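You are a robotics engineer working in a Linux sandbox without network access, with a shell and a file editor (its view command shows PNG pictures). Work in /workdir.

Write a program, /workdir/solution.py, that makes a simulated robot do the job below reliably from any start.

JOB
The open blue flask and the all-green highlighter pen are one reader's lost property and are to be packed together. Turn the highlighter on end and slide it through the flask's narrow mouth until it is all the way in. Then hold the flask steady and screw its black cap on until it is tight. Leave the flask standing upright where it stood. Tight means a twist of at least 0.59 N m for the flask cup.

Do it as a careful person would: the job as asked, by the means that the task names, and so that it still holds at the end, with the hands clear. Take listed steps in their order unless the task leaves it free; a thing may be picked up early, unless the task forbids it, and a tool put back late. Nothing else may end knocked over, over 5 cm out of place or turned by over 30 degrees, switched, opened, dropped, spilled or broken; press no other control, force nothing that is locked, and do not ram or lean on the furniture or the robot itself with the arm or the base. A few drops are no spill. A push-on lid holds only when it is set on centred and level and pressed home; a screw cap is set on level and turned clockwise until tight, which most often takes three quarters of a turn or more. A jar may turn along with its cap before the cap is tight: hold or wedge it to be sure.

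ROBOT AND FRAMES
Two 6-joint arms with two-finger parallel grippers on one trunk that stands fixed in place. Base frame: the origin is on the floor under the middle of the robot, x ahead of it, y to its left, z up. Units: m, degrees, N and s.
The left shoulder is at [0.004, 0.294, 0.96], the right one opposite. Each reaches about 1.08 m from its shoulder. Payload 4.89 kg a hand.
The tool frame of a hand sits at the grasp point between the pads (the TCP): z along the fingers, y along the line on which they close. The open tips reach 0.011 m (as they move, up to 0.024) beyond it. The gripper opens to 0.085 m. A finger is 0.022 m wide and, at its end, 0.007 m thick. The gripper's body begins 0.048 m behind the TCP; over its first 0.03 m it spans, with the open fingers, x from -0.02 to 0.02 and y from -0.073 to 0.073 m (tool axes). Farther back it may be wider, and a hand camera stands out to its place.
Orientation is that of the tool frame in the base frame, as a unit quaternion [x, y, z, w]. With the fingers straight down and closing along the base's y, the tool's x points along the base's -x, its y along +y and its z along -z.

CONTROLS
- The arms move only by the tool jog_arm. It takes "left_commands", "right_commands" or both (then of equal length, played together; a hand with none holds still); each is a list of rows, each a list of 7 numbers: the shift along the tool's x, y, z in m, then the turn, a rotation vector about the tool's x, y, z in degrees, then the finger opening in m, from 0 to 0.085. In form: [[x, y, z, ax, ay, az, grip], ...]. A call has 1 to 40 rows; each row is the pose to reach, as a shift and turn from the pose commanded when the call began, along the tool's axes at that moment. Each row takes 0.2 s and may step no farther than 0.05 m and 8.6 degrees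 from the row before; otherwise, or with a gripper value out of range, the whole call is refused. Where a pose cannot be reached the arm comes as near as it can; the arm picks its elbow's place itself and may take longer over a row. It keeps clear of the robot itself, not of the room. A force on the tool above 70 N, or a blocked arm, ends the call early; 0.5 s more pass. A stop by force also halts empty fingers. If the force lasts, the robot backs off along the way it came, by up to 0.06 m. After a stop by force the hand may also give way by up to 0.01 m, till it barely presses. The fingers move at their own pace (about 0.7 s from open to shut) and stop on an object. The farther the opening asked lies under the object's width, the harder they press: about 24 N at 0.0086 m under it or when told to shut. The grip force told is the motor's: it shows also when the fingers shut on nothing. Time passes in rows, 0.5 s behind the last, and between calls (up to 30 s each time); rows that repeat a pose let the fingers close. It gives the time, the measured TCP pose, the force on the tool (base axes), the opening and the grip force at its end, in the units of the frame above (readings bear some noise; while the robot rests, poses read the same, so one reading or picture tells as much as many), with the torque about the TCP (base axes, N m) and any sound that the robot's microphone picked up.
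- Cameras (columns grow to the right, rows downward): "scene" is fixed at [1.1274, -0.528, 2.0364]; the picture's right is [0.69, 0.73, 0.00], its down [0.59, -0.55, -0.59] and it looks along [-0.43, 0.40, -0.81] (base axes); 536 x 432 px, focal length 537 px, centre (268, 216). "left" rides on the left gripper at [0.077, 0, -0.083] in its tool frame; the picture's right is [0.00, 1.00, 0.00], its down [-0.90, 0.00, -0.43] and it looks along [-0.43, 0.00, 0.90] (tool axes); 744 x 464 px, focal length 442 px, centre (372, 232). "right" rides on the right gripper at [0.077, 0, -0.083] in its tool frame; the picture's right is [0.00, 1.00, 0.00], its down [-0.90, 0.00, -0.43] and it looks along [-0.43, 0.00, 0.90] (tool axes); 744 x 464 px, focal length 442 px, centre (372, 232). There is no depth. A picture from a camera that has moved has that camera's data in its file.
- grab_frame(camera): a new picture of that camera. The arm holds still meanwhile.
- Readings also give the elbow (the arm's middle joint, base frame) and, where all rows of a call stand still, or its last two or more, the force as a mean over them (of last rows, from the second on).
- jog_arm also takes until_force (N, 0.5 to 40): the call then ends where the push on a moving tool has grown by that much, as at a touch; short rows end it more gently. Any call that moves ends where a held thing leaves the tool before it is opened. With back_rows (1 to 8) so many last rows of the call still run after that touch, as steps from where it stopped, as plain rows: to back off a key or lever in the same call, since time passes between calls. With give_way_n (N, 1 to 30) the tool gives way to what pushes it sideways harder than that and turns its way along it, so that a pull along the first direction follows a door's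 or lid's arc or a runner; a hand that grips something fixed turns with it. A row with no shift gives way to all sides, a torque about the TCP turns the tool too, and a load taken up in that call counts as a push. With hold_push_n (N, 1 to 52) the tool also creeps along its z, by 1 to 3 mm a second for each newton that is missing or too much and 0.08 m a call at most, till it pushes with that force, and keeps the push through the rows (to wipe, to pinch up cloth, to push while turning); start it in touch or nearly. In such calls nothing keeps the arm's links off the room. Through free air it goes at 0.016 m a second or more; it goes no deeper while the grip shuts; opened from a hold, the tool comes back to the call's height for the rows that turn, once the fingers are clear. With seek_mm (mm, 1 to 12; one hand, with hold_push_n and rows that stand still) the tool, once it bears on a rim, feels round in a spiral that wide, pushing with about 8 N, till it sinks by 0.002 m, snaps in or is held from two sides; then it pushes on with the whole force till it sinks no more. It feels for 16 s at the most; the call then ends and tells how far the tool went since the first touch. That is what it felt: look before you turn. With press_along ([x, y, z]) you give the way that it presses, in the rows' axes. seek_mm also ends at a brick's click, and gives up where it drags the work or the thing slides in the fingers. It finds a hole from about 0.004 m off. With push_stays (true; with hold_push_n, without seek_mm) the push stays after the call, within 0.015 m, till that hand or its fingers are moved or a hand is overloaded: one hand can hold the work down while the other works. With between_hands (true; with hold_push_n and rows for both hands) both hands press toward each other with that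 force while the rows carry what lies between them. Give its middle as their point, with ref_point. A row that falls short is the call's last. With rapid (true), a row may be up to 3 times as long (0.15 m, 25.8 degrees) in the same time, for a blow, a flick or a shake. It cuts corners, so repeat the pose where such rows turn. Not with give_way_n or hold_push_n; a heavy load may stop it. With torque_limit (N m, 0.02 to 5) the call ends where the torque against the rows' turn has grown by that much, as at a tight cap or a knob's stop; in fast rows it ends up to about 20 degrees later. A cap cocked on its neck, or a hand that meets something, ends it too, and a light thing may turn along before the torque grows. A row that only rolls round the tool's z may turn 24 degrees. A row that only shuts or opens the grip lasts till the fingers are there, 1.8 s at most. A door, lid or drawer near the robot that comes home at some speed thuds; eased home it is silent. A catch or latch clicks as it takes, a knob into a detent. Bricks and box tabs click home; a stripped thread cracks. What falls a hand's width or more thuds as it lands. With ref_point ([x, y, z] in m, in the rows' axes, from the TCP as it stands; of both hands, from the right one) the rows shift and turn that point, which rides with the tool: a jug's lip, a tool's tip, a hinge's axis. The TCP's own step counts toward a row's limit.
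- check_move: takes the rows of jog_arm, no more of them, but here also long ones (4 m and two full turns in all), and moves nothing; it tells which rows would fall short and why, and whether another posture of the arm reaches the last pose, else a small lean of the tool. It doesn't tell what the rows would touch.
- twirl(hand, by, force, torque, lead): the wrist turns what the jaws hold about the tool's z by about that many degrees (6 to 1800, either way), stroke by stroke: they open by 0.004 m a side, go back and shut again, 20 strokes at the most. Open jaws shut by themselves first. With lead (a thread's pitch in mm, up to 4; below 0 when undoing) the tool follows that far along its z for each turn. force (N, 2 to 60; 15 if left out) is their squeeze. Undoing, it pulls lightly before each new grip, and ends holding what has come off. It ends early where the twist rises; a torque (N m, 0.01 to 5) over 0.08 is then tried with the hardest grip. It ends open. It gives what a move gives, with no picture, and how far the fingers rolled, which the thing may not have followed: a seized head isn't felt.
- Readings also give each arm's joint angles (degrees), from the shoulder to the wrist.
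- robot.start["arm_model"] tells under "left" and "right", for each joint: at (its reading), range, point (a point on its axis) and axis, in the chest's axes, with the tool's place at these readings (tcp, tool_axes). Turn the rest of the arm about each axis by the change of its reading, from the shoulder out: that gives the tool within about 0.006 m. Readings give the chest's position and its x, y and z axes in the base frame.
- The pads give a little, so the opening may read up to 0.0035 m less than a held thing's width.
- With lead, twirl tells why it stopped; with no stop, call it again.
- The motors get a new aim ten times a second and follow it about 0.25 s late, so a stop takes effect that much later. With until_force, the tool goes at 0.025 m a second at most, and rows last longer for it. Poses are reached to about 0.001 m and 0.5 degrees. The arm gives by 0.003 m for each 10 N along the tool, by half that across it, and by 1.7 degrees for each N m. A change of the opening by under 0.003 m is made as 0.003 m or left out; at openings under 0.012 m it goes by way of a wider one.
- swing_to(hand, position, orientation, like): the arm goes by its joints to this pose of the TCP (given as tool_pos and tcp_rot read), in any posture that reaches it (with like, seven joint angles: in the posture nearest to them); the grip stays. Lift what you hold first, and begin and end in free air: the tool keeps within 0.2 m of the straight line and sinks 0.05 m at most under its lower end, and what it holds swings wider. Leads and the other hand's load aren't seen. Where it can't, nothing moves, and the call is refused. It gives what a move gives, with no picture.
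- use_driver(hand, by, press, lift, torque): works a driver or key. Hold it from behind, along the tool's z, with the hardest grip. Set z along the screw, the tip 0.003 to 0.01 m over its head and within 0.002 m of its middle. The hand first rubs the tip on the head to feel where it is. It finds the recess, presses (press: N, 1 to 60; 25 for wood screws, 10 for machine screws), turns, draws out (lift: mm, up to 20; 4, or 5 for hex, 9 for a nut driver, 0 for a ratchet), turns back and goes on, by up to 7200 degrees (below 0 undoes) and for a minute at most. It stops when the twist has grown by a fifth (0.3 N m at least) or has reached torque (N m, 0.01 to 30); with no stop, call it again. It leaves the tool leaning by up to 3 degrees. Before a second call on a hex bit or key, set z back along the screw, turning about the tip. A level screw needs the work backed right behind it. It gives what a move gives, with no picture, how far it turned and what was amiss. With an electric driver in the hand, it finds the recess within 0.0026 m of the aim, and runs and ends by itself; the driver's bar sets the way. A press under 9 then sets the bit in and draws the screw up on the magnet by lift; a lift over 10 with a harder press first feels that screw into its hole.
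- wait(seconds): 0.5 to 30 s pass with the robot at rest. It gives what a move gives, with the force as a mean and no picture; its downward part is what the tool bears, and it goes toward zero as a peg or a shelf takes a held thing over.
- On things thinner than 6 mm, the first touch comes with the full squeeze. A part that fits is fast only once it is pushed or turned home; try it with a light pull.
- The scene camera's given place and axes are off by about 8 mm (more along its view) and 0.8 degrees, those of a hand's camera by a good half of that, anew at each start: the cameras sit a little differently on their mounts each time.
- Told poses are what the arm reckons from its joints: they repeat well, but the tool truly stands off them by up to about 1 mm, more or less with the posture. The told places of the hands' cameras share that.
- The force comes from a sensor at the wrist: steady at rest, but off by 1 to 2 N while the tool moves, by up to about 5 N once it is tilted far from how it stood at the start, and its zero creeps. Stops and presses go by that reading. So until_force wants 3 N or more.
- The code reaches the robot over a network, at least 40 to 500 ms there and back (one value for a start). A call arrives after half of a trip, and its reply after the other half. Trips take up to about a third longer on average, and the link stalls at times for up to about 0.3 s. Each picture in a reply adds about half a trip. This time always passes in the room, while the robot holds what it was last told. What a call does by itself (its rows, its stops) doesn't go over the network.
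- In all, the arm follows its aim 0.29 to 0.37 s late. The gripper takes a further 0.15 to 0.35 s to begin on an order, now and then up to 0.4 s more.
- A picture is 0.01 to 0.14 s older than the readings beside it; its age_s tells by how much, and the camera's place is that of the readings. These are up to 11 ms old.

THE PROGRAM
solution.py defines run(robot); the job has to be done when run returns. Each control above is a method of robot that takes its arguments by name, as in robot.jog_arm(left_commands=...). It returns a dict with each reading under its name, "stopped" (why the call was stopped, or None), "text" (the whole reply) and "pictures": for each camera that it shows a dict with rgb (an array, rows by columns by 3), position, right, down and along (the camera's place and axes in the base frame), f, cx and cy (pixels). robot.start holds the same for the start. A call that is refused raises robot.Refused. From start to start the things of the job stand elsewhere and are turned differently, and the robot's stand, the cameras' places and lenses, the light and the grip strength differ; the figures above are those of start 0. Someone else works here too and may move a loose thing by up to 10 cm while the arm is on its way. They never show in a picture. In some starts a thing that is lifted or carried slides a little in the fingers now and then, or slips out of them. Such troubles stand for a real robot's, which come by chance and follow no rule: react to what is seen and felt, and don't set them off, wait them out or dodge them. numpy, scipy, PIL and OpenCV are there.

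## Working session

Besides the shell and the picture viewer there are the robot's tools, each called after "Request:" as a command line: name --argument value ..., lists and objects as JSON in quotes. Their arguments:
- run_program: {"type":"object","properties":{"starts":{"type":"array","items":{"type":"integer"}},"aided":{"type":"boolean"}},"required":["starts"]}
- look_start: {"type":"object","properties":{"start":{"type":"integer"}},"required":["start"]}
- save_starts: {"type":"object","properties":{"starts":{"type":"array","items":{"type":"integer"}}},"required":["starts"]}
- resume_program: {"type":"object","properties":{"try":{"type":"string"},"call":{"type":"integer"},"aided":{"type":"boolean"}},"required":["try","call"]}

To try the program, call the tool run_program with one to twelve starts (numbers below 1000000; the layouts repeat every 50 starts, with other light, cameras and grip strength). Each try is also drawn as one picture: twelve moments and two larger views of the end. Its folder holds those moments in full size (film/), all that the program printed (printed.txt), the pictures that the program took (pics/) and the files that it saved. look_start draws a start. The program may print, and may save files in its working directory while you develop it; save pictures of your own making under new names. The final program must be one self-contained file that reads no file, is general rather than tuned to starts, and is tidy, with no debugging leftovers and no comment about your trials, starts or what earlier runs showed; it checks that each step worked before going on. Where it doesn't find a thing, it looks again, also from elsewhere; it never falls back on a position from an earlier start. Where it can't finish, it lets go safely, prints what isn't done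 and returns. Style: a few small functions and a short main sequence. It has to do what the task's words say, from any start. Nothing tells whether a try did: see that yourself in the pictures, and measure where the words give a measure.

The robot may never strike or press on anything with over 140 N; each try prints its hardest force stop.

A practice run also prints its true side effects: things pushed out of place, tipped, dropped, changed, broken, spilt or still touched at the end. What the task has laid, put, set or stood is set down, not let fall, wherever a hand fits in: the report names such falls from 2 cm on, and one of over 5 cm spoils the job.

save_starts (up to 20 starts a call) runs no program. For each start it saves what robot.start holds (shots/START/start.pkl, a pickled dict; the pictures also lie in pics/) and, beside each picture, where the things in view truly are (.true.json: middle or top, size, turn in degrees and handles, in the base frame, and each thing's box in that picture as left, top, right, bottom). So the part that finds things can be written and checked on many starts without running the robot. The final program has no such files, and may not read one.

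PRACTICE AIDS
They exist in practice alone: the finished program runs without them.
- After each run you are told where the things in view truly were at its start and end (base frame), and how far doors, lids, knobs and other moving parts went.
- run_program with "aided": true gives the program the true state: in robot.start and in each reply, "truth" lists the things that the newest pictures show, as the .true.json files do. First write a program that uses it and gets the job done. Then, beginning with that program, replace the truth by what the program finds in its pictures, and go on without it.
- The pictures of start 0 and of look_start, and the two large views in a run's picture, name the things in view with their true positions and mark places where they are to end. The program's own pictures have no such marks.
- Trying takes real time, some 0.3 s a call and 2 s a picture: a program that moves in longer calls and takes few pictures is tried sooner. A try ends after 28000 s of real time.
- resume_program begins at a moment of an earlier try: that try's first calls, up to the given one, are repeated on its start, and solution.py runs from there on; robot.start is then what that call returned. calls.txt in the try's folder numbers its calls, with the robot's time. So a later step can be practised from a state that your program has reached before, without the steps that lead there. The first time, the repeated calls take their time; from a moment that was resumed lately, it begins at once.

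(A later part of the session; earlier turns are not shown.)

View /workdir/m.png

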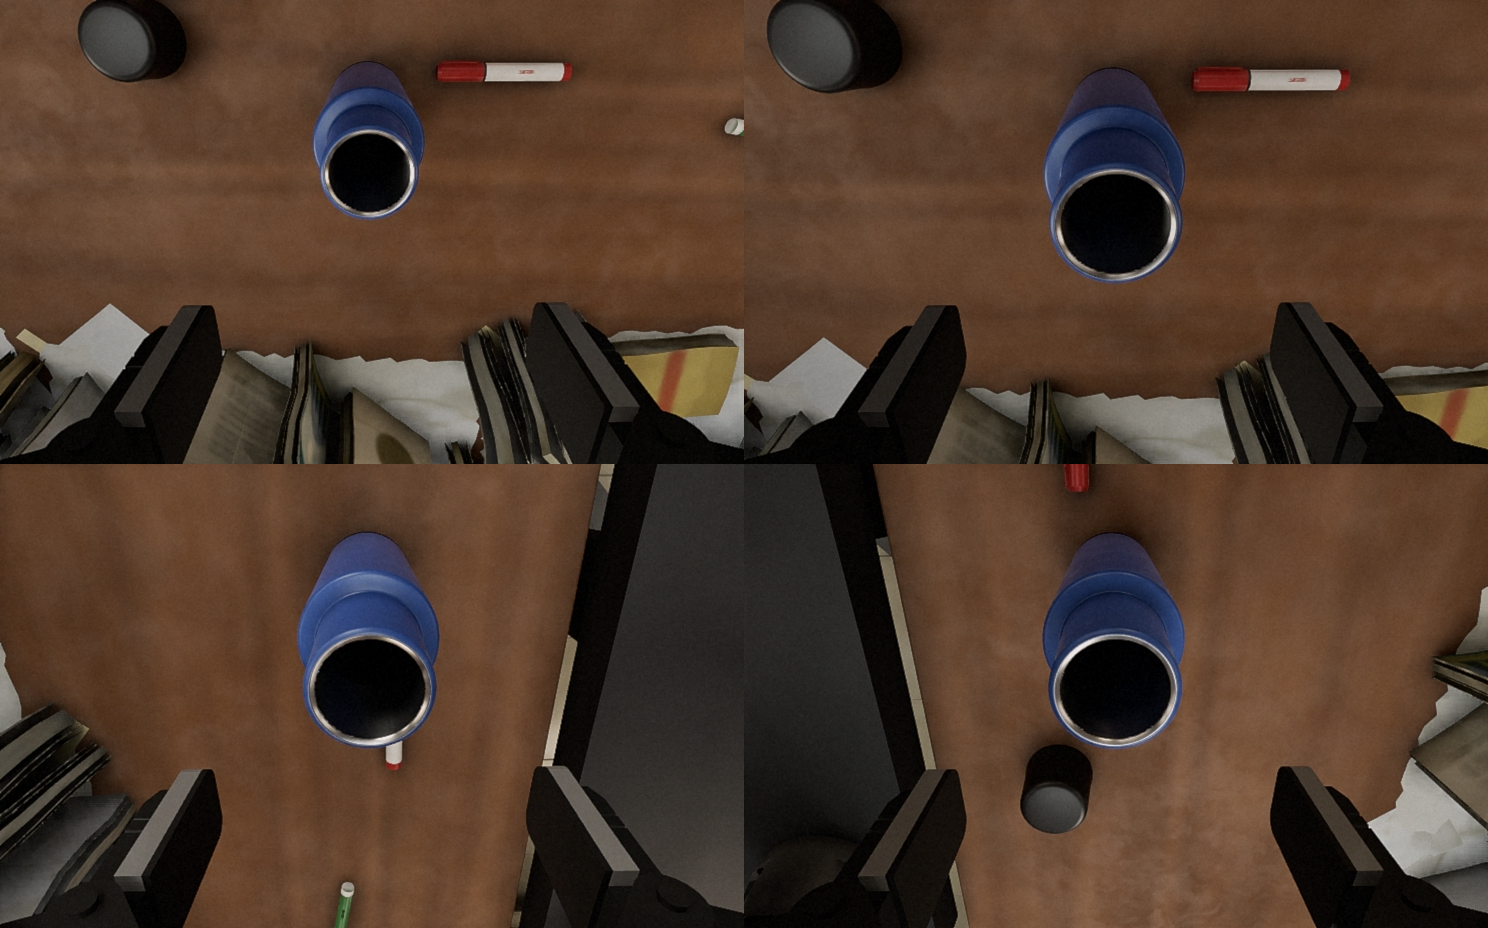

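```bash
cd /workdir; cat > kin.py <<'E'
import numpy as np, pickle, json
from scipy.spatial.transform import Rotation as Rot
def tool_axes(yaw,pitch):
    return Rot.from_euler('ZY',[yaw,-pitch],degrees=True).as_matrix()@np.diag([-1.,1,-1])
class Kin:
    def __init__(s,start,side):
        m=start['arm_model'][side]; k=[0,1,3,4,5,6]
        s.at=np.radians(m['at'])[k]; s.range=np.radians(m['range'])[k]
        s.pt=np.array(m['point'])[k]+start['chest position']; s.ax=np.array(m['axis'])[k]
        s.ax/=np.linalg.norm(s.ax,axis=1)[:,None]
        s.tcp=np.array(m['tcp'])+start['chest position']; s.R0=np.array(m['tool_axes']).T
    def fk(s,q):
        R=np.eye(3);t=np.zeros(3);P=[];A=[]
        T=Rot.from_rotvec(s.ax*(q-s.at)[:,None]).as_matrix()
        for p,a,Ti in zip(s.pt,s.ax,T):
            P.append(R@p+t);A.append(R@a)
            R=R@Ti; t=P[-1]-R@p
        return R@s.tcp+t,R@s.R0,np.array(P),np.array(A)
    def ik(s,q,p,R):
        for _ in range(30):
            pc,Rc,P,A=s.fk(q)
            e=np.r_[p-pc,Rot.from_matrix(R@Rc.T).as_rotvec()]
            if np.abs(e).max()<2e-4: return q
            J=np.r_[np.cross(A,pc-P).T,A.T]
            d=J.T@np.linalg.solve(J@J.T+1e-5*np.eye(6),e)
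            q=q+d*min(1,0.3/np.abs(d).max())
        return None
    def track(s,q,a,b):
        n=int(max(np.abs(b-a)[:3].max()/0.05,np.abs(b-a)[3:].max()/10))+1
        for k in range(1,n+1):
            x=a+(b-a)*k/n
            q=s.ik(q,x[:3],tool_axes(*x[3:]))
            if q is None: return None
        return q
def layout(s):
    d=pickle.load(open(f'shots/{s}/start.pkl','rb')); th={}
    for c in ['scene','left','right']:
        for t in json.load(open(f'shots/{s}/pics/000_{c}.true.json'))['things']: th[t['name']]=t
    return d,th
E
python3 - <<'E'
from kin import *
np.set_printoptions(precision=2,suppress=True,linewidth=160)
for s in [3,20,37,35,45,26,5,46,22,17,38]:
    d,th=layout(s); K=Kin(d,'left'); f=np.array(th['vacuum flask']['centre'])
    a=np.r_[d['left_tool_pos'],0,0]
    az=np.degrees(np.arctan2(f[1]-0.42,f[0]-0.06))
    print(s,f,'az',round(az))
    for off in [-40,-20,0,20,40]:
        b=np.r_[f[:2],1.14,az+off,90]; q=K.track(K.at,a,b)
        if q is None: print('   ',off,None); continue
        c=np.r_[f[:2],1.02,az+off,90]; q2=K.track(q,b,c)
        e=np.r_[f[:2]-0.09*np.array([np.cos(np.radians(az+off)),np.sin(np.radians(az+off))]),0.9,az+off,70]; q3=K.track(q2,c,e) if q2 is not None else None
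        print('   ',off,np.degrees(q).round(),None if q3 is None else (np.degrees(q3).round(), K.fk(q3)[2][3:].round(2).tolist()))
E
```

```text
3 [ 0.38 -0.08  0.88] az -58
    -40 [ 19.  24. 118. 232.  11.   0.] (array([  8.,  22., 140., 163.,  20., -88.]), [[0.34, 0.37, 0.98], [0.32, 0.25, 0.98], [0.41, 0.14, 0.95]])
    -20 [ 24.  18. 128. 236.  36.   0.] (array([ 12.,  37., 148., 235.,  31., -37.]), [[0.27, 0.37, 0.91], [0.25, 0.24, 0.91], [0.33, 0.14, 0.95]])
    0 [ 35.  15. 132. 237.  68.   0.] (array([ 28.,  42., 150., 260.,  63., -11.]), [[0.24, 0.32, 0.89], [0.17, 0.21, 0.89], [0.26, 0.11, 0.95]])
    20 [ 49.  18. 128. 236. 102.   0.] (array([ 52.,  41., 143., 254., 104.,   5.]), [[0.21, 0.22, 0.89], [0.11, 0.14, 0.89], [0.2, 0.06, 0.95]])
    40 [ 60.  24. 118. 232. 133.   0.] (array([ 68.,  40., 131., 232., 137.,  23.]), [[0.18, 0.11, 0.9], [0.06, 0.06, 0.9], [0.17, -0.01, 0.95]])
20 [ 0.22 -0.09  0.88] az -73
    -40 [ 27.  18. 128. 236.   5.   0.] (array([  15.,   10.,  146.,  136.,   21., -112.]), [[0.28, 0.35, 1.02], [0.25, 0.23, 1.02], [0.3, 0.12, 0.95]])
    -20 [ 32.  11. 138. 239.  29.   0.] (array([ 16.,  36., 162., 229.,  24., -56.]), [[0.19, 0.38, 0.93], [0.15, 0.26, 0.93], [0.23, 0.14, 0.95]])
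    0 [ 45.   8. 142. 240.  62.  -0.] (array([ 33.,  52., 161., 278.,  53., -16.]), [[0.16, 0.35, 0.89], [0.09, 0.24, 0.89], [0.15, 0.13, 0.95]])
    20 [ 63.  11. 138. 239. 100.  -0.] (array([ 66.,  44., 153., 267., 103.,   5.]), [[0.13, 0.25, 0.89], [0.01, 0.2, 0.89], [0.08, 0.09, 0.95]])
    40 [ 76.  18. 128. 236. 134.  -0.] (array([ 86.,  39., 140., 238., 139.,  24.]), [[0.07, 0.15, 0.9], [-0.05, 0.14, 0.9], [0.03, 0.04, 0.95]])
37 [0.43 0.32 0.88] az -15
    -40 [ -56.  -23.  129.   17.   21. -180.] (array([ -74.,  -12.,  153.,   82.,   43., -157.]), [[0.11, 0.57, 1.07], [0.23, 0.53, 1.07], [0.3, 0.51, 0.95]])
    -20 [ -64.  -41.  137.    6.    9. -180.] (array([-118.,  -72.,  164.,   24.,   64., -170.]), [[0.07, 0.41, 1.08], [0.18, 0.47, 1.08], [0.24, 0.45, 0.95]])
    0 None
    20 [ -7. -12. 161. 239.  88.   0.] (array([-12., 129., 171., 370.,  84.,  -2.]), [[0.05, 0.41, 0.89], [0.08, 0.29, 0.89], [0.21, 0.3, 0.95]])
    40 [ 21.   3. 148. 242. 136.   0.] (array([ 38.,  44., 159., 254., 147.,  34.]), [[0.17, 0.33, 0.9], [0.09, 0.23, 0.9], [0.23, 0.23, 0.95]])
35 [ 0.85 -0.05  0.88] az -31
    -40 [  9.  60.  50. 200.  28.   0.] (array([  3.,  56.,  81., 183.,  30., -40.]), [[0.68, 0.38, 0.91], [0.67, 0.25, 0.91], [0.77, 0.16, 0.95]])
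    -20 [ 13.  52.  66. 208.  52.   0.] (array([  9.,  54.,  91., 208.,  51., -17.]), [[0.62, 0.33, 0.89], [0.6, 0.2, 0.89], [0.71, 0.12, 0.95]])
    0 [ 20.  49.  71. 210.  79.   0.] (array([ 18.,  52.,  95., 217.,  78.,  -4.]), [[0.58, 0.24, 0.89], [0.54, 0.12, 0.89], [0.65, 0.06, 0.95]])
    20 [ 27.  52.  66. 208. 106.   0.] (array([ 29.,  55.,  89., 213., 107.,   6.]), [[0.56, 0.14, 0.89], [0.5, 0.03, 0.89], [0.63, -0.01, 0.95]])
    40 [ 33.  60.  50. 200. 132.   0.] (array([ 37.,  60.,  75., 198., 132.,  19.]), [[0.57, 0.03, 0.89], [0.5, -0.07, 0.89], [0.63, -0.09, 0.95]])
45 [0.77 0.08 0.88] az -25
    -40 [ -2.  43.  83. 216.  23.   0.] (array([ -8.,  44., 107., 188.,  26., -50.]), [[0.54, 0.48, 0.92], [0.56, 0.36, 0.92], [0.68, 0.29, 0.95]])
    -20 [  3.  37.  94. 221.  48.   0.] (array([ -3.,  45., 115., 221.,  46., -21.]), [[0.5, 0.43, 0.89], [0.5, 0.31, 0.9], [0.62, 0.24, 0.95]])
    0 [ 11.  35.  98. 223.  76.   0.] (array([  9.,  44., 118., 232.,  74.,  -6.]), [[0.47, 0.35, 0.89], [0.45, 0.22, 0.89], [0.57, 0.18, 0.95]])
    20 [ 20.  37.  94. 221. 105.   0.] (array([ 22.,  46., 113., 228., 106.,   6.]), [[0.47, 0.24, 0.89], [0.42, 0.13, 0.89], [0.55, 0.1, 0.95]])
    40 [ 27.  43.  83. 216. 132.  -0.] (array([ 33.,  50., 101., 212., 134.,  20.]), [[0.49, 0.13, 0.89], [0.42, 0.03, 0.89], [0.56, 0.03, 0.95]])
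26 [ 0.77 -0.28  0.88] az -44
    -40 None
    -20 [ 28.  65.  39. 194.  54.   0.] (array([ 25.,  61.,  73., 199.,  53., -16.]), [[0.65, 0.14, 0.89], [0.6, 0.02, 0.89], [0.68, -0.08, 0.95]])
    0 [ 34.  62.  46. 198.  80.   0.] (array([ 33.,  60.,  77., 206.,  79.,  -4.]), [[0.59, 0.07, 0.89], [0.52, -0.04, 0.89], [0.61, -0.12, 0.95]])
    20 [ 41.  65.  39. 194. 106.   0.] (array([ 42.,  62.,  71., 202., 107.,   6.]), [[0.54, -0.03, 0.89], [0.46, -0.13, 0.89], [0.57, -0.19, 0.95]])
    40 None
5 [ 0.41 -0.34  0.88] az -65
    -40 [ 40.  49.  71. 210.  25.   0.] (array([ 34.,  49.,  96., 187.,  27., -45.]), [[0.51, 0.11, 0.92], [0.43, 0.0, 0.92], [0.47, -0.13, 0.95]])
    -20 [ 45.  43.  83. 216.  50.   0.] (array([ 40.,  48., 105., 216.,  48., -19.]), [[0.43, 0.1, 0.89], [0.35, 0.0, 0.89], [0.39, -0.12, 0.95]])
    0 [ 52.  41.  88. 218.  77.   0.] (array([ 50.,  47., 109., 225.,  76.,  -5.]), [[0.36, 0.05, 0.89], [0.26, -0.03, 0.89], [0.32, -0.14, 0.95]])
    20 [ 60.  43.  83. 216. 105.   0.] (array([ 63.,  49., 103., 222., 106.,   6.]), [[0.29, -0.03, 0.89], [0.17, -0.09, 0.89], [0.26, -0.19, 0.95]])
    40 [ 67.  49.  71. 210. 132.   0.] (array([ 72.,  54.,  91., 206., 133.,  20.]), [[0.23, -0.12, 0.89], [0.11, -0.16, 0.89], [0.21, -0.25, 0.95]])
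46 [ 0.26 -0.21  0.88] az -72
    -40 [ 39.  31. 106. 227.  16.   0.] (array([ 30.,  32., 129., 180.,  21., -69.]), [[0.36, 0.24, 0.95], [0.3, 0.13, 0.95], [0.35, -0.01, 0.95]])
    -20 [ 44.  25. 117. 231.  42.   0.] (array([ 35.,  39., 136., 231.,  38., -28.]), [[0.3, 0.24, 0.9], [0.23, 0.14, 0.9], [0.27, 0.01, 0.95]])
    0 [ 54.  22. 120. 233.  71.  -0.] (array([ 50.,  41., 139., 248.,  69.,  -8.]), [[0.24, 0.2, 0.89], [0.14, 0.12, 0.89], [0.19, 0.0, 0.95]])
    20 [ 65.  25. 117. 231. 103.  -0.] (array([ 68.,  41., 133., 243., 105.,   6.]), [[0.17, 0.12, 0.89], [0.05, 0.07, 0.89], [0.12, -0.04, 0.95]])
    40 [ 75.  31. 106. 227. 133.  -0.] (array([ 82.,  43., 121., 225., 135.,  22.]), [[0.11, 0.02, 0.9], [-0.01, 0.01, 0.9], [0.07, -0.09, 0.95]])
22 [0.28 0.03 0.88] az -61
    -40 [   4.  -13.  123.   20.    7. -180.] (array([ -11.,   -3.,  151.,  101.,   30., -140.]), [[0.24, 0.45, 1.06], [0.27, 0.33, 1.06], [0.32, 0.25, 0.95]])
    -20 [  6.   1. 151. 242.  15.   0.] (array([ -21.,  -32.,  169.,  106.,   23., -123.]), [[0.1, 0.43, 1.03], [0.15, 0.31, 1.03], [0.24, 0.25, 0.95]])
    0 [ 20.  -4. 156. 241.  49.  -0.] None
    20 [ 47.   1. 151. 242.  96.  -0.] (array([ 51.,  62., 164., 296.,  99.,   3.]), [[0.11, 0.34, 0.89], [0.02, 0.26, 0.89], [0.11, 0.17, 0.95]])
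    40 [ 66.  10. 139. 240. 135.  -0.] (array([ 78.,  40., 151., 247., 142.,  28.]), [[0.09, 0.22, 0.9], [-0.03, 0.2, 0.9], [0.07, 0.11, 0.95]])
17 [ 0.82 -0.14  0.88] az -36
    -40 [ 15.  65.  39. 194.  29.  -0.] (array([ 10.,  59.,  73., 180.,  30., -38.]), [[0.7, 0.3, 0.91], [0.68, 0.18, 0.91], [0.77, 0.08, 0.95]])
    -20 [ 19.  56.  57. 204.  53.   0.] (array([ 15.,  56.,  85., 205.,  52., -17.]), [[0.64, 0.26, 0.89], [0.61, 0.13, 0.89], [0.7, 0.04, 0.95]])
    0 [ 25.  53.  63. 206.  79.   0.] (array([ 24.,  55.,  89., 213.,  78.,  -4.]), [[0.59, 0.18, 0.89], [0.54, 0.06, 0.89], [0.64, -0.01, 0.95]])
    20 [ 32.  56.  57. 204. 106.   0.] (array([ 34.,  57.,  83., 209., 107.,   6.]), [[0.56, 0.07, 0.89], [0.49, -0.03, 0.89], [0.61, -0.08, 0.95]])
    40 [ 38.  65.  39. 194. 132.   0.] (array([ 42.,  63.,  68., 194., 132.,  19.]), [[0.56, -0.04, 0.89], [0.47, -0.13, 0.89], [0.6, -0.16, 0.95]])
38 [0.76 0.01 0.88] az -30
    -40 [  4.  46.  78. 214.  24.   0.] (array([ -2.,  46., 103., 188.,  26., -48.]), [[0.57, 0.43, 0.92], [0.58, 0.31, 0.92], [0.68, 0.22, 0.95]])
    -20 [  9.  39.  90. 219.  49.  -0.] (array([  3.,  46., 111., 219.,  47., -20.]), [[0.52, 0.39, 0.89], [0.51, 0.26, 0.89], [0.62, 0.18, 0.95]])
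    0 [ 17.  37.  94. 221.  76.  -0.] (array([ 14.,  46., 114., 229.,  75.,  -6.]), [[0.48, 0.3, 0.89], [0.45, 0.18, 0.89], [0.57, 0.12, 0.95]])
    20 [ 25.  39.  90. 219. 105.  -0.] (array([ 27.,  47., 109., 225., 106.,   6.]), [[0.47, 0.2, 0.89], [0.42, 0.08, 0.89], [0.54, 0.05, 0.95]])
    40 [ 32.  46.  78. 214. 132.  -0.] (array([ 37.,  51.,  97., 210., 133.,  20.]), [[0.49, 0.09, 0.89], [0.41, -0.01, 0.89], [0.54, -0.03, 0.95]])
```

```bash
cd /workdir; cat > dev.py <<'E'
import numpy as np, pickle
from scipy.spatial.transform import Rotation as Rot
np.set_printoptions(precision=4,suppress=True,linewidth=160)
def tool_axes(yaw,pitch):
    return Rot.from_euler('ZY',[yaw,-pitch],degrees=True).as_matrix()@np.diag([-1.,1,-1])
LOG=[]
class Hand:
    def __init__(s, robot, side):
        s.robot, s.side = robot, side
        s.take(robot.start); s.grip = 0.085
    def take(s, r):
        s.r = r
        s.p = np.array(r[s.side+'_tool_pos']); s.R = Rot.from_quat(r[s.side+'_tcp_rot']).as_matrix()
        q=r[s.side+'_joint angles']; guess=(q[0]-q[6])*(1 if s.side=='right' else -1)
        y=s.R[:,1]; yaw=np.degrees(np.arctan2(-y[0],y[1])); yaw=guess+(yaw-guess+180)%360-180
        s.pose=np.r_[s.p,yaw,np.degrees(np.arctan2(-s.R[2,0],-s.R[2,2]))]
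    def say(s,tag):
        r=s.r; k=s.side
        print(tag,k,'t',r['time_s'],'pose',s.pose,'F',r[k+'_wrist_force'],'T',r[k+'_ft_torque'],'w',r[k+'_width'],r[k+'_finger_force'],'q',r[k+'_joint angles'],'STOP' if r['stopped'] else '',r['stopped'] or '')
        ex=[l for l in r['text'].split('\n') if not l.startswith(('left_','right_','chest','time_s')) and 'joints allow' not in l]
        if ex: print('      ',ex)
    def move(s, goal=None, grip=None, step=0.04, hold=2, tag='move', **kw):
        goal=s.pose if goal is None else np.array(goal,float)
        if grip is not None: s.grip = grip
        a=s.pose; d=goal-a
        n = int(max(1, np.ceil(np.linalg.norm(d[:3])/step), np.ceil(np.linalg.norm(d[3:])/7)))
        xs=[a+d*k/n for k in range(1,n+1)]+[goal]*hold
        while xs:
            part,xs=xs[:40],xs[40:]
            rows=[[float(v) for v in [*(s.R.T@(x[:3]-s.p)),*Rot.from_matrix(s.R.T@tool_axes(*x[3:])).as_rotvec(degrees=True),s.grip]] for x in part]
            r = s.robot.jog_arm(**{s.side+'_commands': rows}, **kw)
            s.take(r); s.say(tag)
        return r
    def by(s,dx=0,dy=0,dz=0,dyaw=0,dpitch=0,**kw):
        return s.move(s.pose+[dx,dy,dz,dyaw,dpitch],**kw)
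    def shot(s,tag,cam=None):
        cam=cam or s.side
        g=s.robot.grab_frame(camera=cam); p=g['pictures'][cam]
        LOG.append(dict(tag=tag,cam=cam,pic=p,pose=s.pose.copy(),p=s.p,R=s.R,truth=g.get('truth')))
        print('shot',tag,cam,[(t['name'],t['centre'],t['yaw'],t['tilt']) for t in g.get('truth') or [] if 'book' not in t['name']])
        pickle.dump(LOG,open('log.pkl','wb'))
        return g
def thing(r,name):
    return [t for t in r['truth'] if name in t['name']][0]
E
cat > solution.py <<'E'
import sys; sys.path.insert(0,'/workdir')
from dev import *
def run(robot):
    R = Hand(robot, 'right'); L = Hand(robot, 'left')
    F=np.array(thing(robot.start,'vacuum')['centre']); t=thing(robot.start,'high'); P=np.array(t['centre'])
    R.move([0.4,-0.45,1.2,0,0])
    # pen
    yaw=t['yaw']; u=np.array([np.cos(np.radians(yaw)),np.sin(np.radians(yaw)),0])
    L.move([*P[:2],1.1,0,0]); L.shot('pen_high')
    L.move([*P[:2],0.86,yaw,0],grip=0.04); L.shot('pen_mid')
    # touch table beside pen
    side=P+0.06*np.array([-u[1],u[0],0])
    L.move([*side[:2],0.80,yaw,0])
    L.move([*side[:2],0.76,yaw,0],step=0.004,until_force=4,tag='touch40')
    L.move([*side[:2],0.80,yaw,0],grip=0.017,hold=4)
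    L.move([*side[:2],0.76,yaw,0],step=0.004,until_force=4,tag='touch17')
    L.move([*side[:2],0.82,yaw,0],grip=0.04,hold=4)
    G=P+0.04*u
    L.move([*G[:2],0.82,yaw,0]); L.shot('pen_low')
    L.move([*G[:2],0.776,yaw,0],step=0.005,until_force=5)
    L.move(grip=0.0,hold=4,tag='close'); L.shot('pen_grasped')
    L.by(dz=0.1); L.shot('pen_lifted')
    az=np.degrees(np.arctan2(F[1]-0.42,F[0]-0.06))
    L.move([0.45,0.1,1.15,az,0]); L.shot('pen_carry')
    zt=tool_axes(az,90)[:,2]
    T=F-0.0175*zt
    L.move([*T[:2],1.14,az,90]); L.shot('pen_over'); L.shot('pen_over','scene')
    L.move([*T[:2],1.02,az,90],step=0.005,until_force=5); L.shot('pen_in'); L.shot('pen_in','scene')
    L.move(grip=0.085,hold=4,tag='release'); L.shot('pen_gone')
    L.move([*(F-0.12*zt)[:2],1.05,az,90]); L.shot('side1')
    L.move([*(F-0.10*zt)[:2],0.90,az,70]); L.shot('side2')
    R.move([F[0],F[1],1.1,0,0]); R.shot('inside')
    R.move([F[0]+0.06,F[1],1.08,0,-15]); R.shot('inside2')
    R.move([0.32,-0.3,1.1,0,0]); R.shot('cap_high')
    R.move([0.32,-0.3,0.9,0,0]); R.shot('cap_mid')
E
```

```text
(no output)
```

Request:
run_program --starts '[3]' --aided true

```text
start 3: the program ran to its end; ended at 66 s after 39 calls; force stops 0; side effects: none; picture: runs/005_start3/film.png
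truly, at the start (base frame, m): highlighter middle [0.417, 0.374, 0.758], turned 81.0 degrees; vacuum flask middle [0.379, -0.081, 0.876], turned 34.0 degrees
truly, at the end (base frame, m): vacuum flask middle [0.379, -0.081, 0.876], turned 34.0 degrees; flask cup middle [0.32, -0.3, 0.783], turned -90.0 degrees; marker pen middle [0.35, 0.057, 0.759], turned -90.0 degrees; fanned book middle [0.73, 0.138, 0.853], turned -71.0 degrees
ighlighter', [0.38, -0.084, 0.819], -53.0, 90), ('vacuum flask', [0.379, -0.081, 0.876], 34.0, 0), ('marker pen', [0.35, 0.057, 0.759], -90.0, 0), ('flask cup', [0.32, -0.3, 0.783], -90.0, 0)]
move left t 51.3 pose [  0.3144   0.0199   1.0509 -57.1886  89.819 ] F [0.5, -2.5, -1.0] T [-0.1, 0.05, -0.01] w 0.0852 0.0 q [22.7, 25.5, 0.0, 153.6, 268.8, 55.5, -0.2]  
shot side1 left [('highlighter', [0.38, -0.084, 0.819], -53.0, 90), ('vacuum flask', [0.379, -0.081, 0.876], 34.0, 0), ('marker pen', [0.35, 0.057, 0.759], -90.0, 0), ('flask cup', [0.32, -0.3, 0.783], -90.0, 0)]
move left t 53.8 pose [  0.3259   0.0035   0.8997 -57.7588  70.2872] F [1.3, -2.3, -0.3] T [0.13, 0.14, -0.1] w 0.0852 0.1 q [27.1, 43.6, 0.0, 151.4, 262.4, 61.4, -11.5]  
shot side2 left [('highlighter', [0.38, -0.084, 0.819], -53.0, 90), ('vacuum flask', [0.379, -0.081, 0.876], 34.0, 0), ('marker pen', [0.35, 0.057, 0.759], -90.0, 0), ('flask cup', [0.32, -0.3, 0.783], -90.0, 0)]
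move right t 57.4 pose [ 0.379  -0.0809  1.1002  0.      0.1146] F [-0.2, -0.7, -0.2] T [0.1, -0.03, 0.0] w 0.0852 0.1 q [30.0, -6.0, 0.0, 101.9, 96.0, 90.0, 30.0]  
shot inside right [('highlighter', [0.38, -0.084, 0.819], -53.0, 90), ('vacuum flask', [0.379, -0.081, 0.876], 34.0, 0), ('marker pen', [0.35, 0.057, 0.759], -90.0, 0), ('flask cup', [0.32, -0.3, 0.783], -90.0, 0)]
move right t 59.7 pose [  0.4388  -0.081    1.079    0.0151 -15.1742] F [-0.3, -0.7, -0.1] T [0.09, -0.06, -0.02] w 0.0852 0.0 q [23.6, 7.4, 0.0, 89.1, 82.5, 84.1, 22.9]  
shot inside2 right [('highlighter', [0.38, -0.084, 0.819], -53.0, 90), ('vacuum flask', [0.379, -0.081, 0.876], 34.0, 0), ('marker pen', [0.35, 0.057, 0.759], -90.0, 0), ('flask cup', [0.32, -0.3, 0.783], -90.0, 0)]
move right t 62.8 pose [ 0.3199 -0.2998  1.0998 -0.1145  0.1145] F [0.4, 0.1, -0.2] T [-0.03, 0.06, -0.01] w 0.0852 0.1 q [-3.2, -34.1, 0.0, 119.8, 85.7, 89.9, -3.1]  
shot cap_high right [('highlighter', [0.38, -0.084, 0.819], -53.0, 90), ('vacuum flask', [0.379, -0.081, 0.876], 34.0, 0), ('marker pen', [0.35, 0.057, 0.759], -90.0, 0), ('flask cup', [0.32, -0.3, 0.783], -90.0, 0)]
move right t 65.4 pose [ 0.3198 -0.3001  0.9006  0.0001  0.1146] F [0.5, -0.3, 0.3] T [0.03, 0.06, 0.01] w 0.0852 0.1 q [-3.3, -25.8, 0.0, 146.5, 120.8, 89.9, -3.2]  
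shot cap_mid right [('highlighter', [0.38, -0.084, 0.819], -53.0, 90), ('vacuum flask', [0.379, -0.081, 0.876], 34.0, 0), ('flask cup', [0.32, -0.3, 0.783], -90.0, 0), ('marker pen', [0.35, 0.057, 0.759], -90.0, 0)]
```

```bash
cd /workdir; cut -c1-260 runs/005_start3/printed.txt | head -42; cat > sheet.py <<'E'
import sys,pickle
from PIL import Image,ImageDraw
L=pickle.load(open(sys.argv[1]+'/log.pkl','rb'))
if len(sys.argv)>2: L=L[int(sys.argv[2]):int(sys.argv[3])]
w,h=496,310; n=len(L); c=4
W=Image.new('RGB',(w*c,h*((n+c-1)//c)))
for i,l in enumerate(L):
    im=Image.fromarray(l['pic']['rgb']); im.thumbnail((w,h)); ImageDraw.Draw(im).text((4,4),f"{i} {l['tag']} {l['cam']}",fill='yellow'); W.paste(im,((i%c)*w,(i//c)*h))
W.save('m.png')
E
python3 sheet.py runs/005_start3
```

```text
move right t 2.2 pose [ 0.3999 -0.4499  1.1999  0.     -0.    ] F [0.2, 0.4, 0.3] T [-0.05, 0.03, 0.0] w 0.0852 0.1 q [-28.2, -23.2, 0.0, 99.8, 76.6, 90.0, -28.2]  
move left t 4.9 pose [ 0.4167  0.3741  1.1     0.     -0.    ] F [-0.1, 0.0, 0.2] T [0.01, -0.02, -0.01] w 0.0852 0.0 q [-14.6, -21.9, 0.0, 113.7, 91.9, 90.0, -14.6]  
shot pen_high left [('highlighter', [0.417, 0.374, 0.758], 81.0, 0), ('vacuum flask', [0.379, -0.081, 0.876], 34.0, 0), ('flask cup', [0.32, -0.3, 0.783], -90.0, 0)]
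move left t 8.9 pose [ 0.4163  0.3742  0.8599 80.9913  0.0617] F [0.0, 0.0, 0.1] T [0.01, 0.01, 0.01] w 0.04 0.1 q [-14.5, -5.3, 0.0, 141.1, 135.7, 90.2, 66.5]  
shot pen_mid left [('highlighter', [0.417, 0.374, 0.758], 81.0, 0), ('vacuum flask', [0.379, -0.081, 0.876], 34.0, 0), ('marker pen', [0.35, 0.057, 0.759], -90.0, 0), ('flask cup', [0.32, -0.3, 0.783], -90.0, 0)]
move left t 11.2 pose [ 0.3587  0.3829  0.7997 80.9167  0.0128] F [-0.2, 0.0, -0.2] T [0.02, -0.03, 0.01] w 0.04 0.0 q [-19.4, -2.9, 0.0, 153.9, 151.2, 89.9, 61.5]  
touch40 left t 13.8 pose [ 0.3579  0.3829  0.7725 80.9167  0.0128] F [0.3, 0.0, 1.2] T [0.0, -0.03, -0.01] w 0.04 0.1 q [-19.5, 4.9, 0.0, 155.5, 160.4, 90.0, 61.5] STOP stopped in row 9 (left hand): the force on the tool changed by as much as was asked; the co
       ["stopped in row 9 (left hand): the force on the tool changed by as much as was asked; the commanded pose now lies on the row's line, as far along as the tool got"]
move left t 15.7 pose [ 0.358   0.3842  0.7995 80.9167  0.0128] F [-0.5, -0.2, -0.3] T [0.03, -0.07, -0.02] w 0.0168 0.0 q [-19.7, -2.9, 0.0, 154.0, 151.2, 90.0, 61.2]  
touch17 left t 18.1 pose [ 0.3583  0.3835  0.7743 80.9167 -0.0257] F [0.0, 0.4, 0.6] T [-0.06, -0.07, 0.0] w 0.0168 0.0 q [-19.4, 4.4, 0.0, 155.0, 159.1, 90.2, 61.6] STOP stopped in row 9 (left hand): the force on the tool changed by as much as was asked; the 
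       ["stopped in row 9 (left hand): the force on the tool changed by as much as was asked; the commanded pose now lies on the row's line, as far along as the tool got"]
move left t 20.2 pose [ 0.3566  0.3833  0.8198 81.4014  0.0869] F [0.0, 0.3, -0.3] T [-0.04, -0.01, -0.02] w 0.04 0.1 q [-19.7, -8.3, 0.0, 152.8, 144.6, 90.0, 61.8]  
move left t 21.9 pose [ 0.4233  0.4134  0.8198 80.9167 -0.0872] F [-0.6, 0.0, 0.1] T [0.0, -0.09, 0.0] w 0.04 0.1 q [-20.6, 2.1, 0.0, 143.3, 145.3, 90.0, 60.3]  
shot pen_low left [('highlighter', [0.417, 0.374, 0.758], 81.0, 0), ('vacuum flask', [0.379, -0.081, 0.876], 34.0, 0), ('marker pen', [0.35, 0.057, 0.759], -90.0, 0), ('flask cup', [0.32, -0.3, 0.783], -90.0, 0)]
move left t 25.4 pose [ 0.4234  0.4135  0.7762 80.9167 -0.0872] F [-0.1, -0.1, 0.3] T [0.03, -0.02, 0.01] w 0.04 0.0 q [-20.6, 10.9, 0.0, 145.3, 156.1, 90.0, 60.3]  
close left t 27.2 pose [ 0.4234  0.4135  0.7763 80.9167 -0.0872] F [0.1, 0.0, 0.1] T [0.03, 0.0, 0.0] w 0.0168 36.4 q [-20.6, 10.9, 0.0, 145.3, 156.1, 90.0, 60.3]  
shot pen_grasped left [('highlighter', [0.417, 0.374, 0.759], 81.0, 0), ('vacuum flask', [0.379, -0.081, 0.876], 34.0, 0), ('marker pen', [0.35, 0.057, 0.759], -90.0, 0), ('flask cup', [0.32, -0.3, 0.783], -90.0, 0)]
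move left t 29.5 pose [ 0.423   0.4134  0.8764 81.0787 -0.1364] F [-0.3, 0.4, -0.7] T [-0.03, -0.05, -0.01] w 0.0168 36.0 q [-20.8, -7.3, 0.0, 139.5, 132.4, 89.8, 60.2]  
shot pen_lifted left [('highlighter', [0.417, 0.374, 0.859], 81.0, 1), ('vacuum flask', [0.379, -0.081, 0.876], 34.0, 0), ('marker pen', [0.35, 0.057, 0.759], -90.0, 0), ('flask cup', [0.32, -0.3, 0.783], -90.0, 0)]
move left t 35.2 pose [  0.4502   0.0994   1.149  -57.7974  -0.    ] F [0.1, 0.2, -0.7] T [-0.03, 0.01, -0.02] w 0.0168 35.8 q [24.0, -0.7, 0.0, 89.8, 89.1, 90.0, -33.8]  
shot pen_carry left [('highlighter', [0.429, 0.134, 1.132], -58.0, 0), ('vacuum flask', [0.379, -0.081, 0.876], 34.0, 0), ('marker pen', [0.35, 0.057, 0.759], -90.0, 0), ('flask cup', [0.32, -0.3, 0.783], -90.0, 0)]
move left t 39.5 pose [  0.3698  -0.0661   1.1407 -57.2983  89.7867] F [0.6, -2.4, -1.5] T [-0.14, 0.07, -0.03] w 0.0168 35.8 q [34.0, 13.2, 0.0, 134.7, 237.5, 66.7, 0.0]  
shot pen_over left [('highlighter', [0.38, -0.081, 1.1], -33.0, 90), ('vacuum flask', [0.379, -0.081, 0.876], 34.0, 0), ('marker pen', [0.35, 0.057, 0.759], -90.0, 0), ('flask cup', [0.32, -0.3, 0.783], -90.0, 0)]
shot pen_over scene [('highlighter', [0.38, -0.081, 1.1], -33.0, 90), ('vacuum flask', [0.379, -0.081, 0.876], 34.0, 0), ('marker pen', [0.35, 0.057, 0.759], -90.0, 0), ('flask cup', [0.32, -0.3, 0.783], -90.0, 0)]
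move left t 46.4 pose [  0.3696  -0.0667   1.0194 -57.7317  89.9536] F [0.3, -2.6, -1.1] T [-0.1, 0.08, 0.02] w 0.0168 35.9 q [33.8, 35.3, 0.0, 135.7, 261.0, 66.1, -0.3]  
shot pen_in left [('highlighter', [0.38, -0.082, 0.979], -167.0, 90), ('vacuum flask', [0.379, -0.081, 0.876], 34.0, 0), ('marker pen', [0.35, 0.057, 0.759], -90.0, 0), ('flask cup', [0.32, -0.3, 0.783], -90.0, 0)]
shot pen_in scene [('highlighter', [0.38, -0.082, 0.979], -168.0, 90), ('vacuum flask', [0.379, -0.081, 0.876], 34.0, 0), ('marker pen', [0.35, 0.057, 0.759], -90.0, 0), ('flask cup', [0.32, -0.3, 0.783], -90.0, 0)]
release left t 49.0 pose [  0.3696  -0.0667   1.0192 -57.7001  90.1565] F [0.1, -2.4, -0.8] T [-0.1, 0.06, 0.02] w 0.0852 0.0 q [33.8, 35.5, 0.0, 135.7, 261.3, 66.1, 0.3]  
       ['heard: thud']
shot pen_gone left [('highlighter', [0.38, -0.084, 0.819], -53.0, 90), ('vacuum flask', [0.379, -0.081, 0.876], 34.0, 0), ('marker pen', [0.35, 0.057, 0.759], -90.0, 0), ('flask cup', [0.32, -0.3, 0.783], -90.0, 0)]
move left t 51.3 pose [  0.3144   0.0199   1.0509 -57.1886  89.819 ] F [0.5, -2.5, -1.0] T [-0.1, 0.05, -0.01] w 0.0852 0.0 q [22.7, 25.5, 0.0, 153.6, 268.8, 55.5, -0.2]  
shot side1 left [('highlighter', [0.38, -0.084, 0.819], -53.0, 90), ('vacuum flask', [0.379, -0.081, 0.876], 34.0, 0), ('marker pen', [0.35, 0.057, 0.759], -90.0, 0), ('flask cup', [0.32, -0.3, 0.783], -90.0, 0)]
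move left t 53.8 pose [  0.3259   0.0035   0.8997 -57.7588  70.2872] F [1.3, -2.3, -0.3] T [0.13, 0.14, -0.1] w 0.0852 0.1 q [27.1, 43.6, 0.0, 151.4, 262.4, 61.4, -11.5]  
shot side2 left [('highlighter', [0.38, -0.084, 0.819], -53.0, 90), ('vacuum flask', [0.379, -0.081, 0.876], 34.0, 0), ('marker pen', [0.35, 0.057, 0.759], -90.0, 0), ('flask cup', [0.32, -0.3, 0.783], -90.0, 0)]
move right t 57.4 pose [ 0.379  -0.0809  1.1002  0.      0.1146] F [-0.2, -0.7, -0.2] T [0.1, -0.03, 0.0] w 0.0852 0.1 q [30.0, -6.0, 0.0, 101.9, 96.0, 90.0, 30.0]  
shot inside right [('highlighter', [0.38, -0.084, 0.819], -53.0, 90), ('vacuum flask', [0.379, -0.081, 0.876], 34.0, 0), ('marker pen', [0.35, 0.057, 0.759], -90.0, 0), ('flask cup', [0.32, -0.3, 0.783], -90.0, 0)]
move right t 59.7 pose [  0.4388  -0.081    1.079    0.0151 -15.1742] F [-0.3, -0.7, -0.1] T [0.09, -0.06, -0.02] w 0.0852 0.0 q [23.6, 7.4, 0.0, 89.1, 82.5, 84.1, 22.9]  
shot inside2 right [('highlighter', [0.38, -0.084, 0.819], -53.0, 90), ('vacuum flask', [0.379, -0.081, 0.876], 34.0, 0), ('marker pen', [0.35, 0.057, 0.759], -90.0, 0), ('flask cup', [0.32, -0.3, 0.783], -90.0, 0)]
move right t 62.8 pose [ 0.3199 -0.2998  1.0998 -0.1145  0.1145] F [0.4, 0.1, -0.2] T [-0.03, 0.06, -0.01] w 0.0852 0.1 q [-3.2, -34.1, 0.0, 119.8, 85.7, 89.9, -3.1]  
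shot cap_high right [('highlighter', [0.38, -0.084, 0.819], -53.0, 90), ('vacuum flask', [0.379, -0.081, 0.876], 34.0, 0), ('marker pen', [0.35, 0.057, 0.759], -90.0, 0), ('flask cup', [0.32, -0.3, 0.783], -90.0, 0)]
move right t 65.4 pose [ 0.3198 -0.3001  0.9006  0.0001  0.1146] F [0.5, -0.3, 0.3] T [0.03, 0.06, 0.01] w 0.0852 0.1 q [-3.3, -25.8, 0.0, 146.5, 120.8, 89.9, -3.2]  
shot cap_mid right [('highlighter', [0.38, -0.084, 0.819], -53.0, 90), ('vacuum flask', [0.379, -0.081, 0.876], 34.0, 0), ('flask cup', [0.32, -0.3, 0.783], -90.0, 0), ('marker pen', [0.35, 0.057, 0.759], -90.0, 0)]
```

View /workdir/m.png

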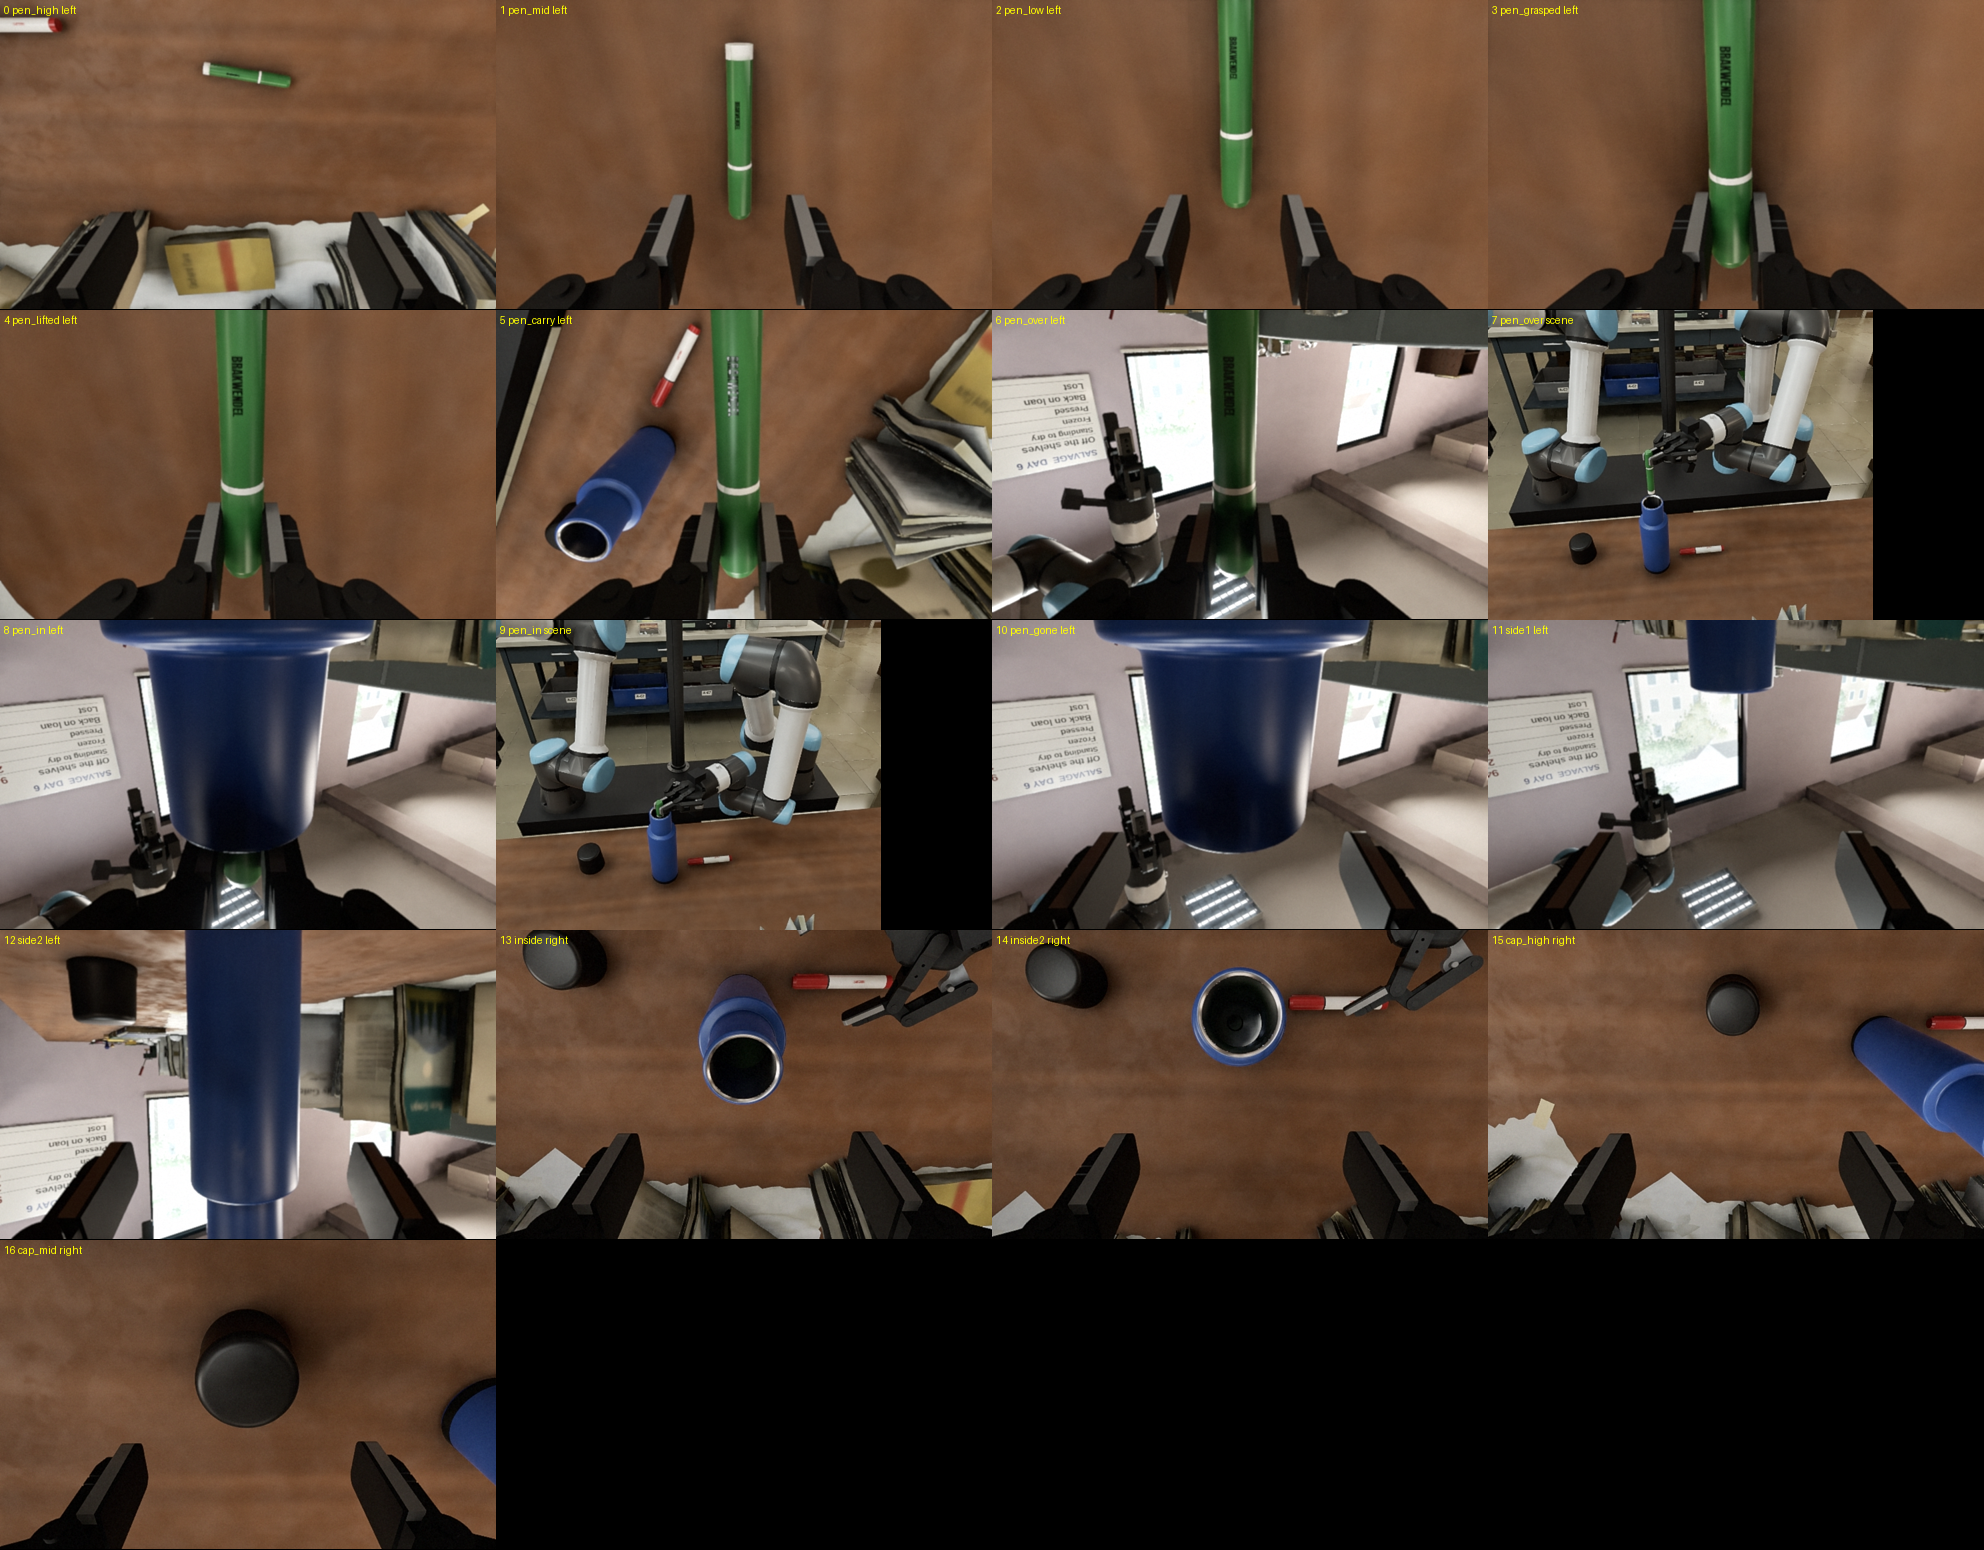

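```bash
cd /workdir; cat > solution.py <<'E'
import sys; sys.path.insert(0,'/workdir')
from dev import *
def run(robot):
    R = Hand(robot, 'right'); L = Hand(robot, 'left')
    F=np.array(thing(robot.start,'vacuum')['centre'])
    az=np.degrees(np.arctan2(F[1]-0.42,F[0]-0.06)); zt=tool_axes(az,90)[:,2]
    R.move([0.32,-0.3,0.9,0,0])
    R.move([0.32,-0.3,0.78,0,0],step=0.005,until_force=5); R.shot('cap_around')
    R.move(grip=0.0,hold=4,tag='close'); R.shot('cap_grasped')
    R.by(dz=0.3); R.shot('cap_lifted')
    L.move([*(F-0.11*zt)[:2],1.1,az,70])
    L.move([*(F-0.11*zt)[:2],0.89,az,70])
    L.move([*(F-0.005*zt)[:2],0.89,az,70],step=0.005,until_force=5); L.shot('around')
    L.move(grip=0.0,hold=4,tag='close'); L.shot('held')
    R.move([F[0]-0.06,F[1],1.06,0,0]); R.shot('cap_offset_a')
    R.move([F[0]+0.06,F[1],1.06,0,0]); R.shot('cap_offset_b')
    R.move([F[0],F[1],1.045,0,0]); R.shot('cap_over'); R.shot('cap_over','scene')
    R.move([F[0],F[1],0.96,0,0],step=0.004,until_force=6); R.shot('cap_on'); R.shot('cap_on','scene')
    R.move(hold=4,hold_push_n=10,tag='push'); R.shot('cap_pushed')
    for k in range(12):
        r=R.by(dyaw=-15,hold_push_n=10,torque_limit=0.6,tag='turn')
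        if R.pose[3]<-130: break
    R.shot('turned')
    r=robot.twirl(hand='right',by=720,force=25,torque=0.8,lead=3); R.take(r); R.say('twirl'); print(r['text'])
    R.grip=0.085
    R.shot('twirled')
    R.move(grip=0.085,hold=3); R.by(dz=0.1); R.shot('done'); L.take(R.r)
    L.move(grip=0.085,hold=4); L.move([*(F-0.11*zt)[:2],0.89,az,70]); L.shot('done'); L.by(dz=0.12,dpitch=-20);L.shot('done')
E
```

```text
(no output)
```

Request:
run_program --starts '[3]' --aided true

```text
start 3: the program crashed; ended at 10 s after 3 calls; force stops 0; side effects: none; picture: runs/006_start3/film.png
truly, at the start (base frame, m): highlighter middle [0.417, 0.374, 0.758], turned 81.0 degrees; vacuum flask middle [0.379, -0.081, 0.876], turned 34.0 degrees
truly, at the end (base frame, m): highlighter middle [0.417, 0.374, 0.758], turned 81.0 degrees; vacuum flask middle [0.379, -0.081, 0.876], turned 34.0 degrees; flask cup middle [0.32, -0.3, 0.783], turned -90.0 degrees; marker pen middle [0.35, 0.057, 0.759], turned -90.0 degrees; loose leaf middle [0.731, -0.417, 0.75], its own corners [[0.638, -0.42, 0.75], [0.705, -0.506, 0.75], [0.823, -0.414, 0.75], [0.756, -0.327, 0.75]], 100% lying open
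move right t 3.2 pose [ 0.3197 -0.3003  0.8999  0.      0.1146] F [0.6, -0.1, 0.1] T [0.02, 0.09, 0.0] w 0.0852 0.1 q [-3.2, -25.7, 0.0, 146.5, 120.9, 90.0, -3.2]  
move right t 9.3 pose [ 0.3204 -0.2996  0.7802  0.      0.1146] F [0.0, 0.4, 0.8] T [-0.05, 0.0, -0.01] w 0.0852 0.1 q [-3.0, 0.7, 0.0, 157.1, 157.8, 90.0, -3.0]  
Traceback (most recent call last):
  File "solution.py", line 8, in run
    R.move([0.32,-0.3,0.78,0,0],step=0.005,until_force=5); R.shot('cap_around')
                                                           ~~~~~~^^^^^^^^^^^^^^
  File "/workdir/dev.py", line 40, in shot
    print('shot',tag,cam,[(t['name'],t['centre'],t['yaw'],t['tilt']) for t in g.get('truth') or [] if 'book' not in t['name']])
                                                 ~^^^^^^^
KeyError: 'yaw'
```

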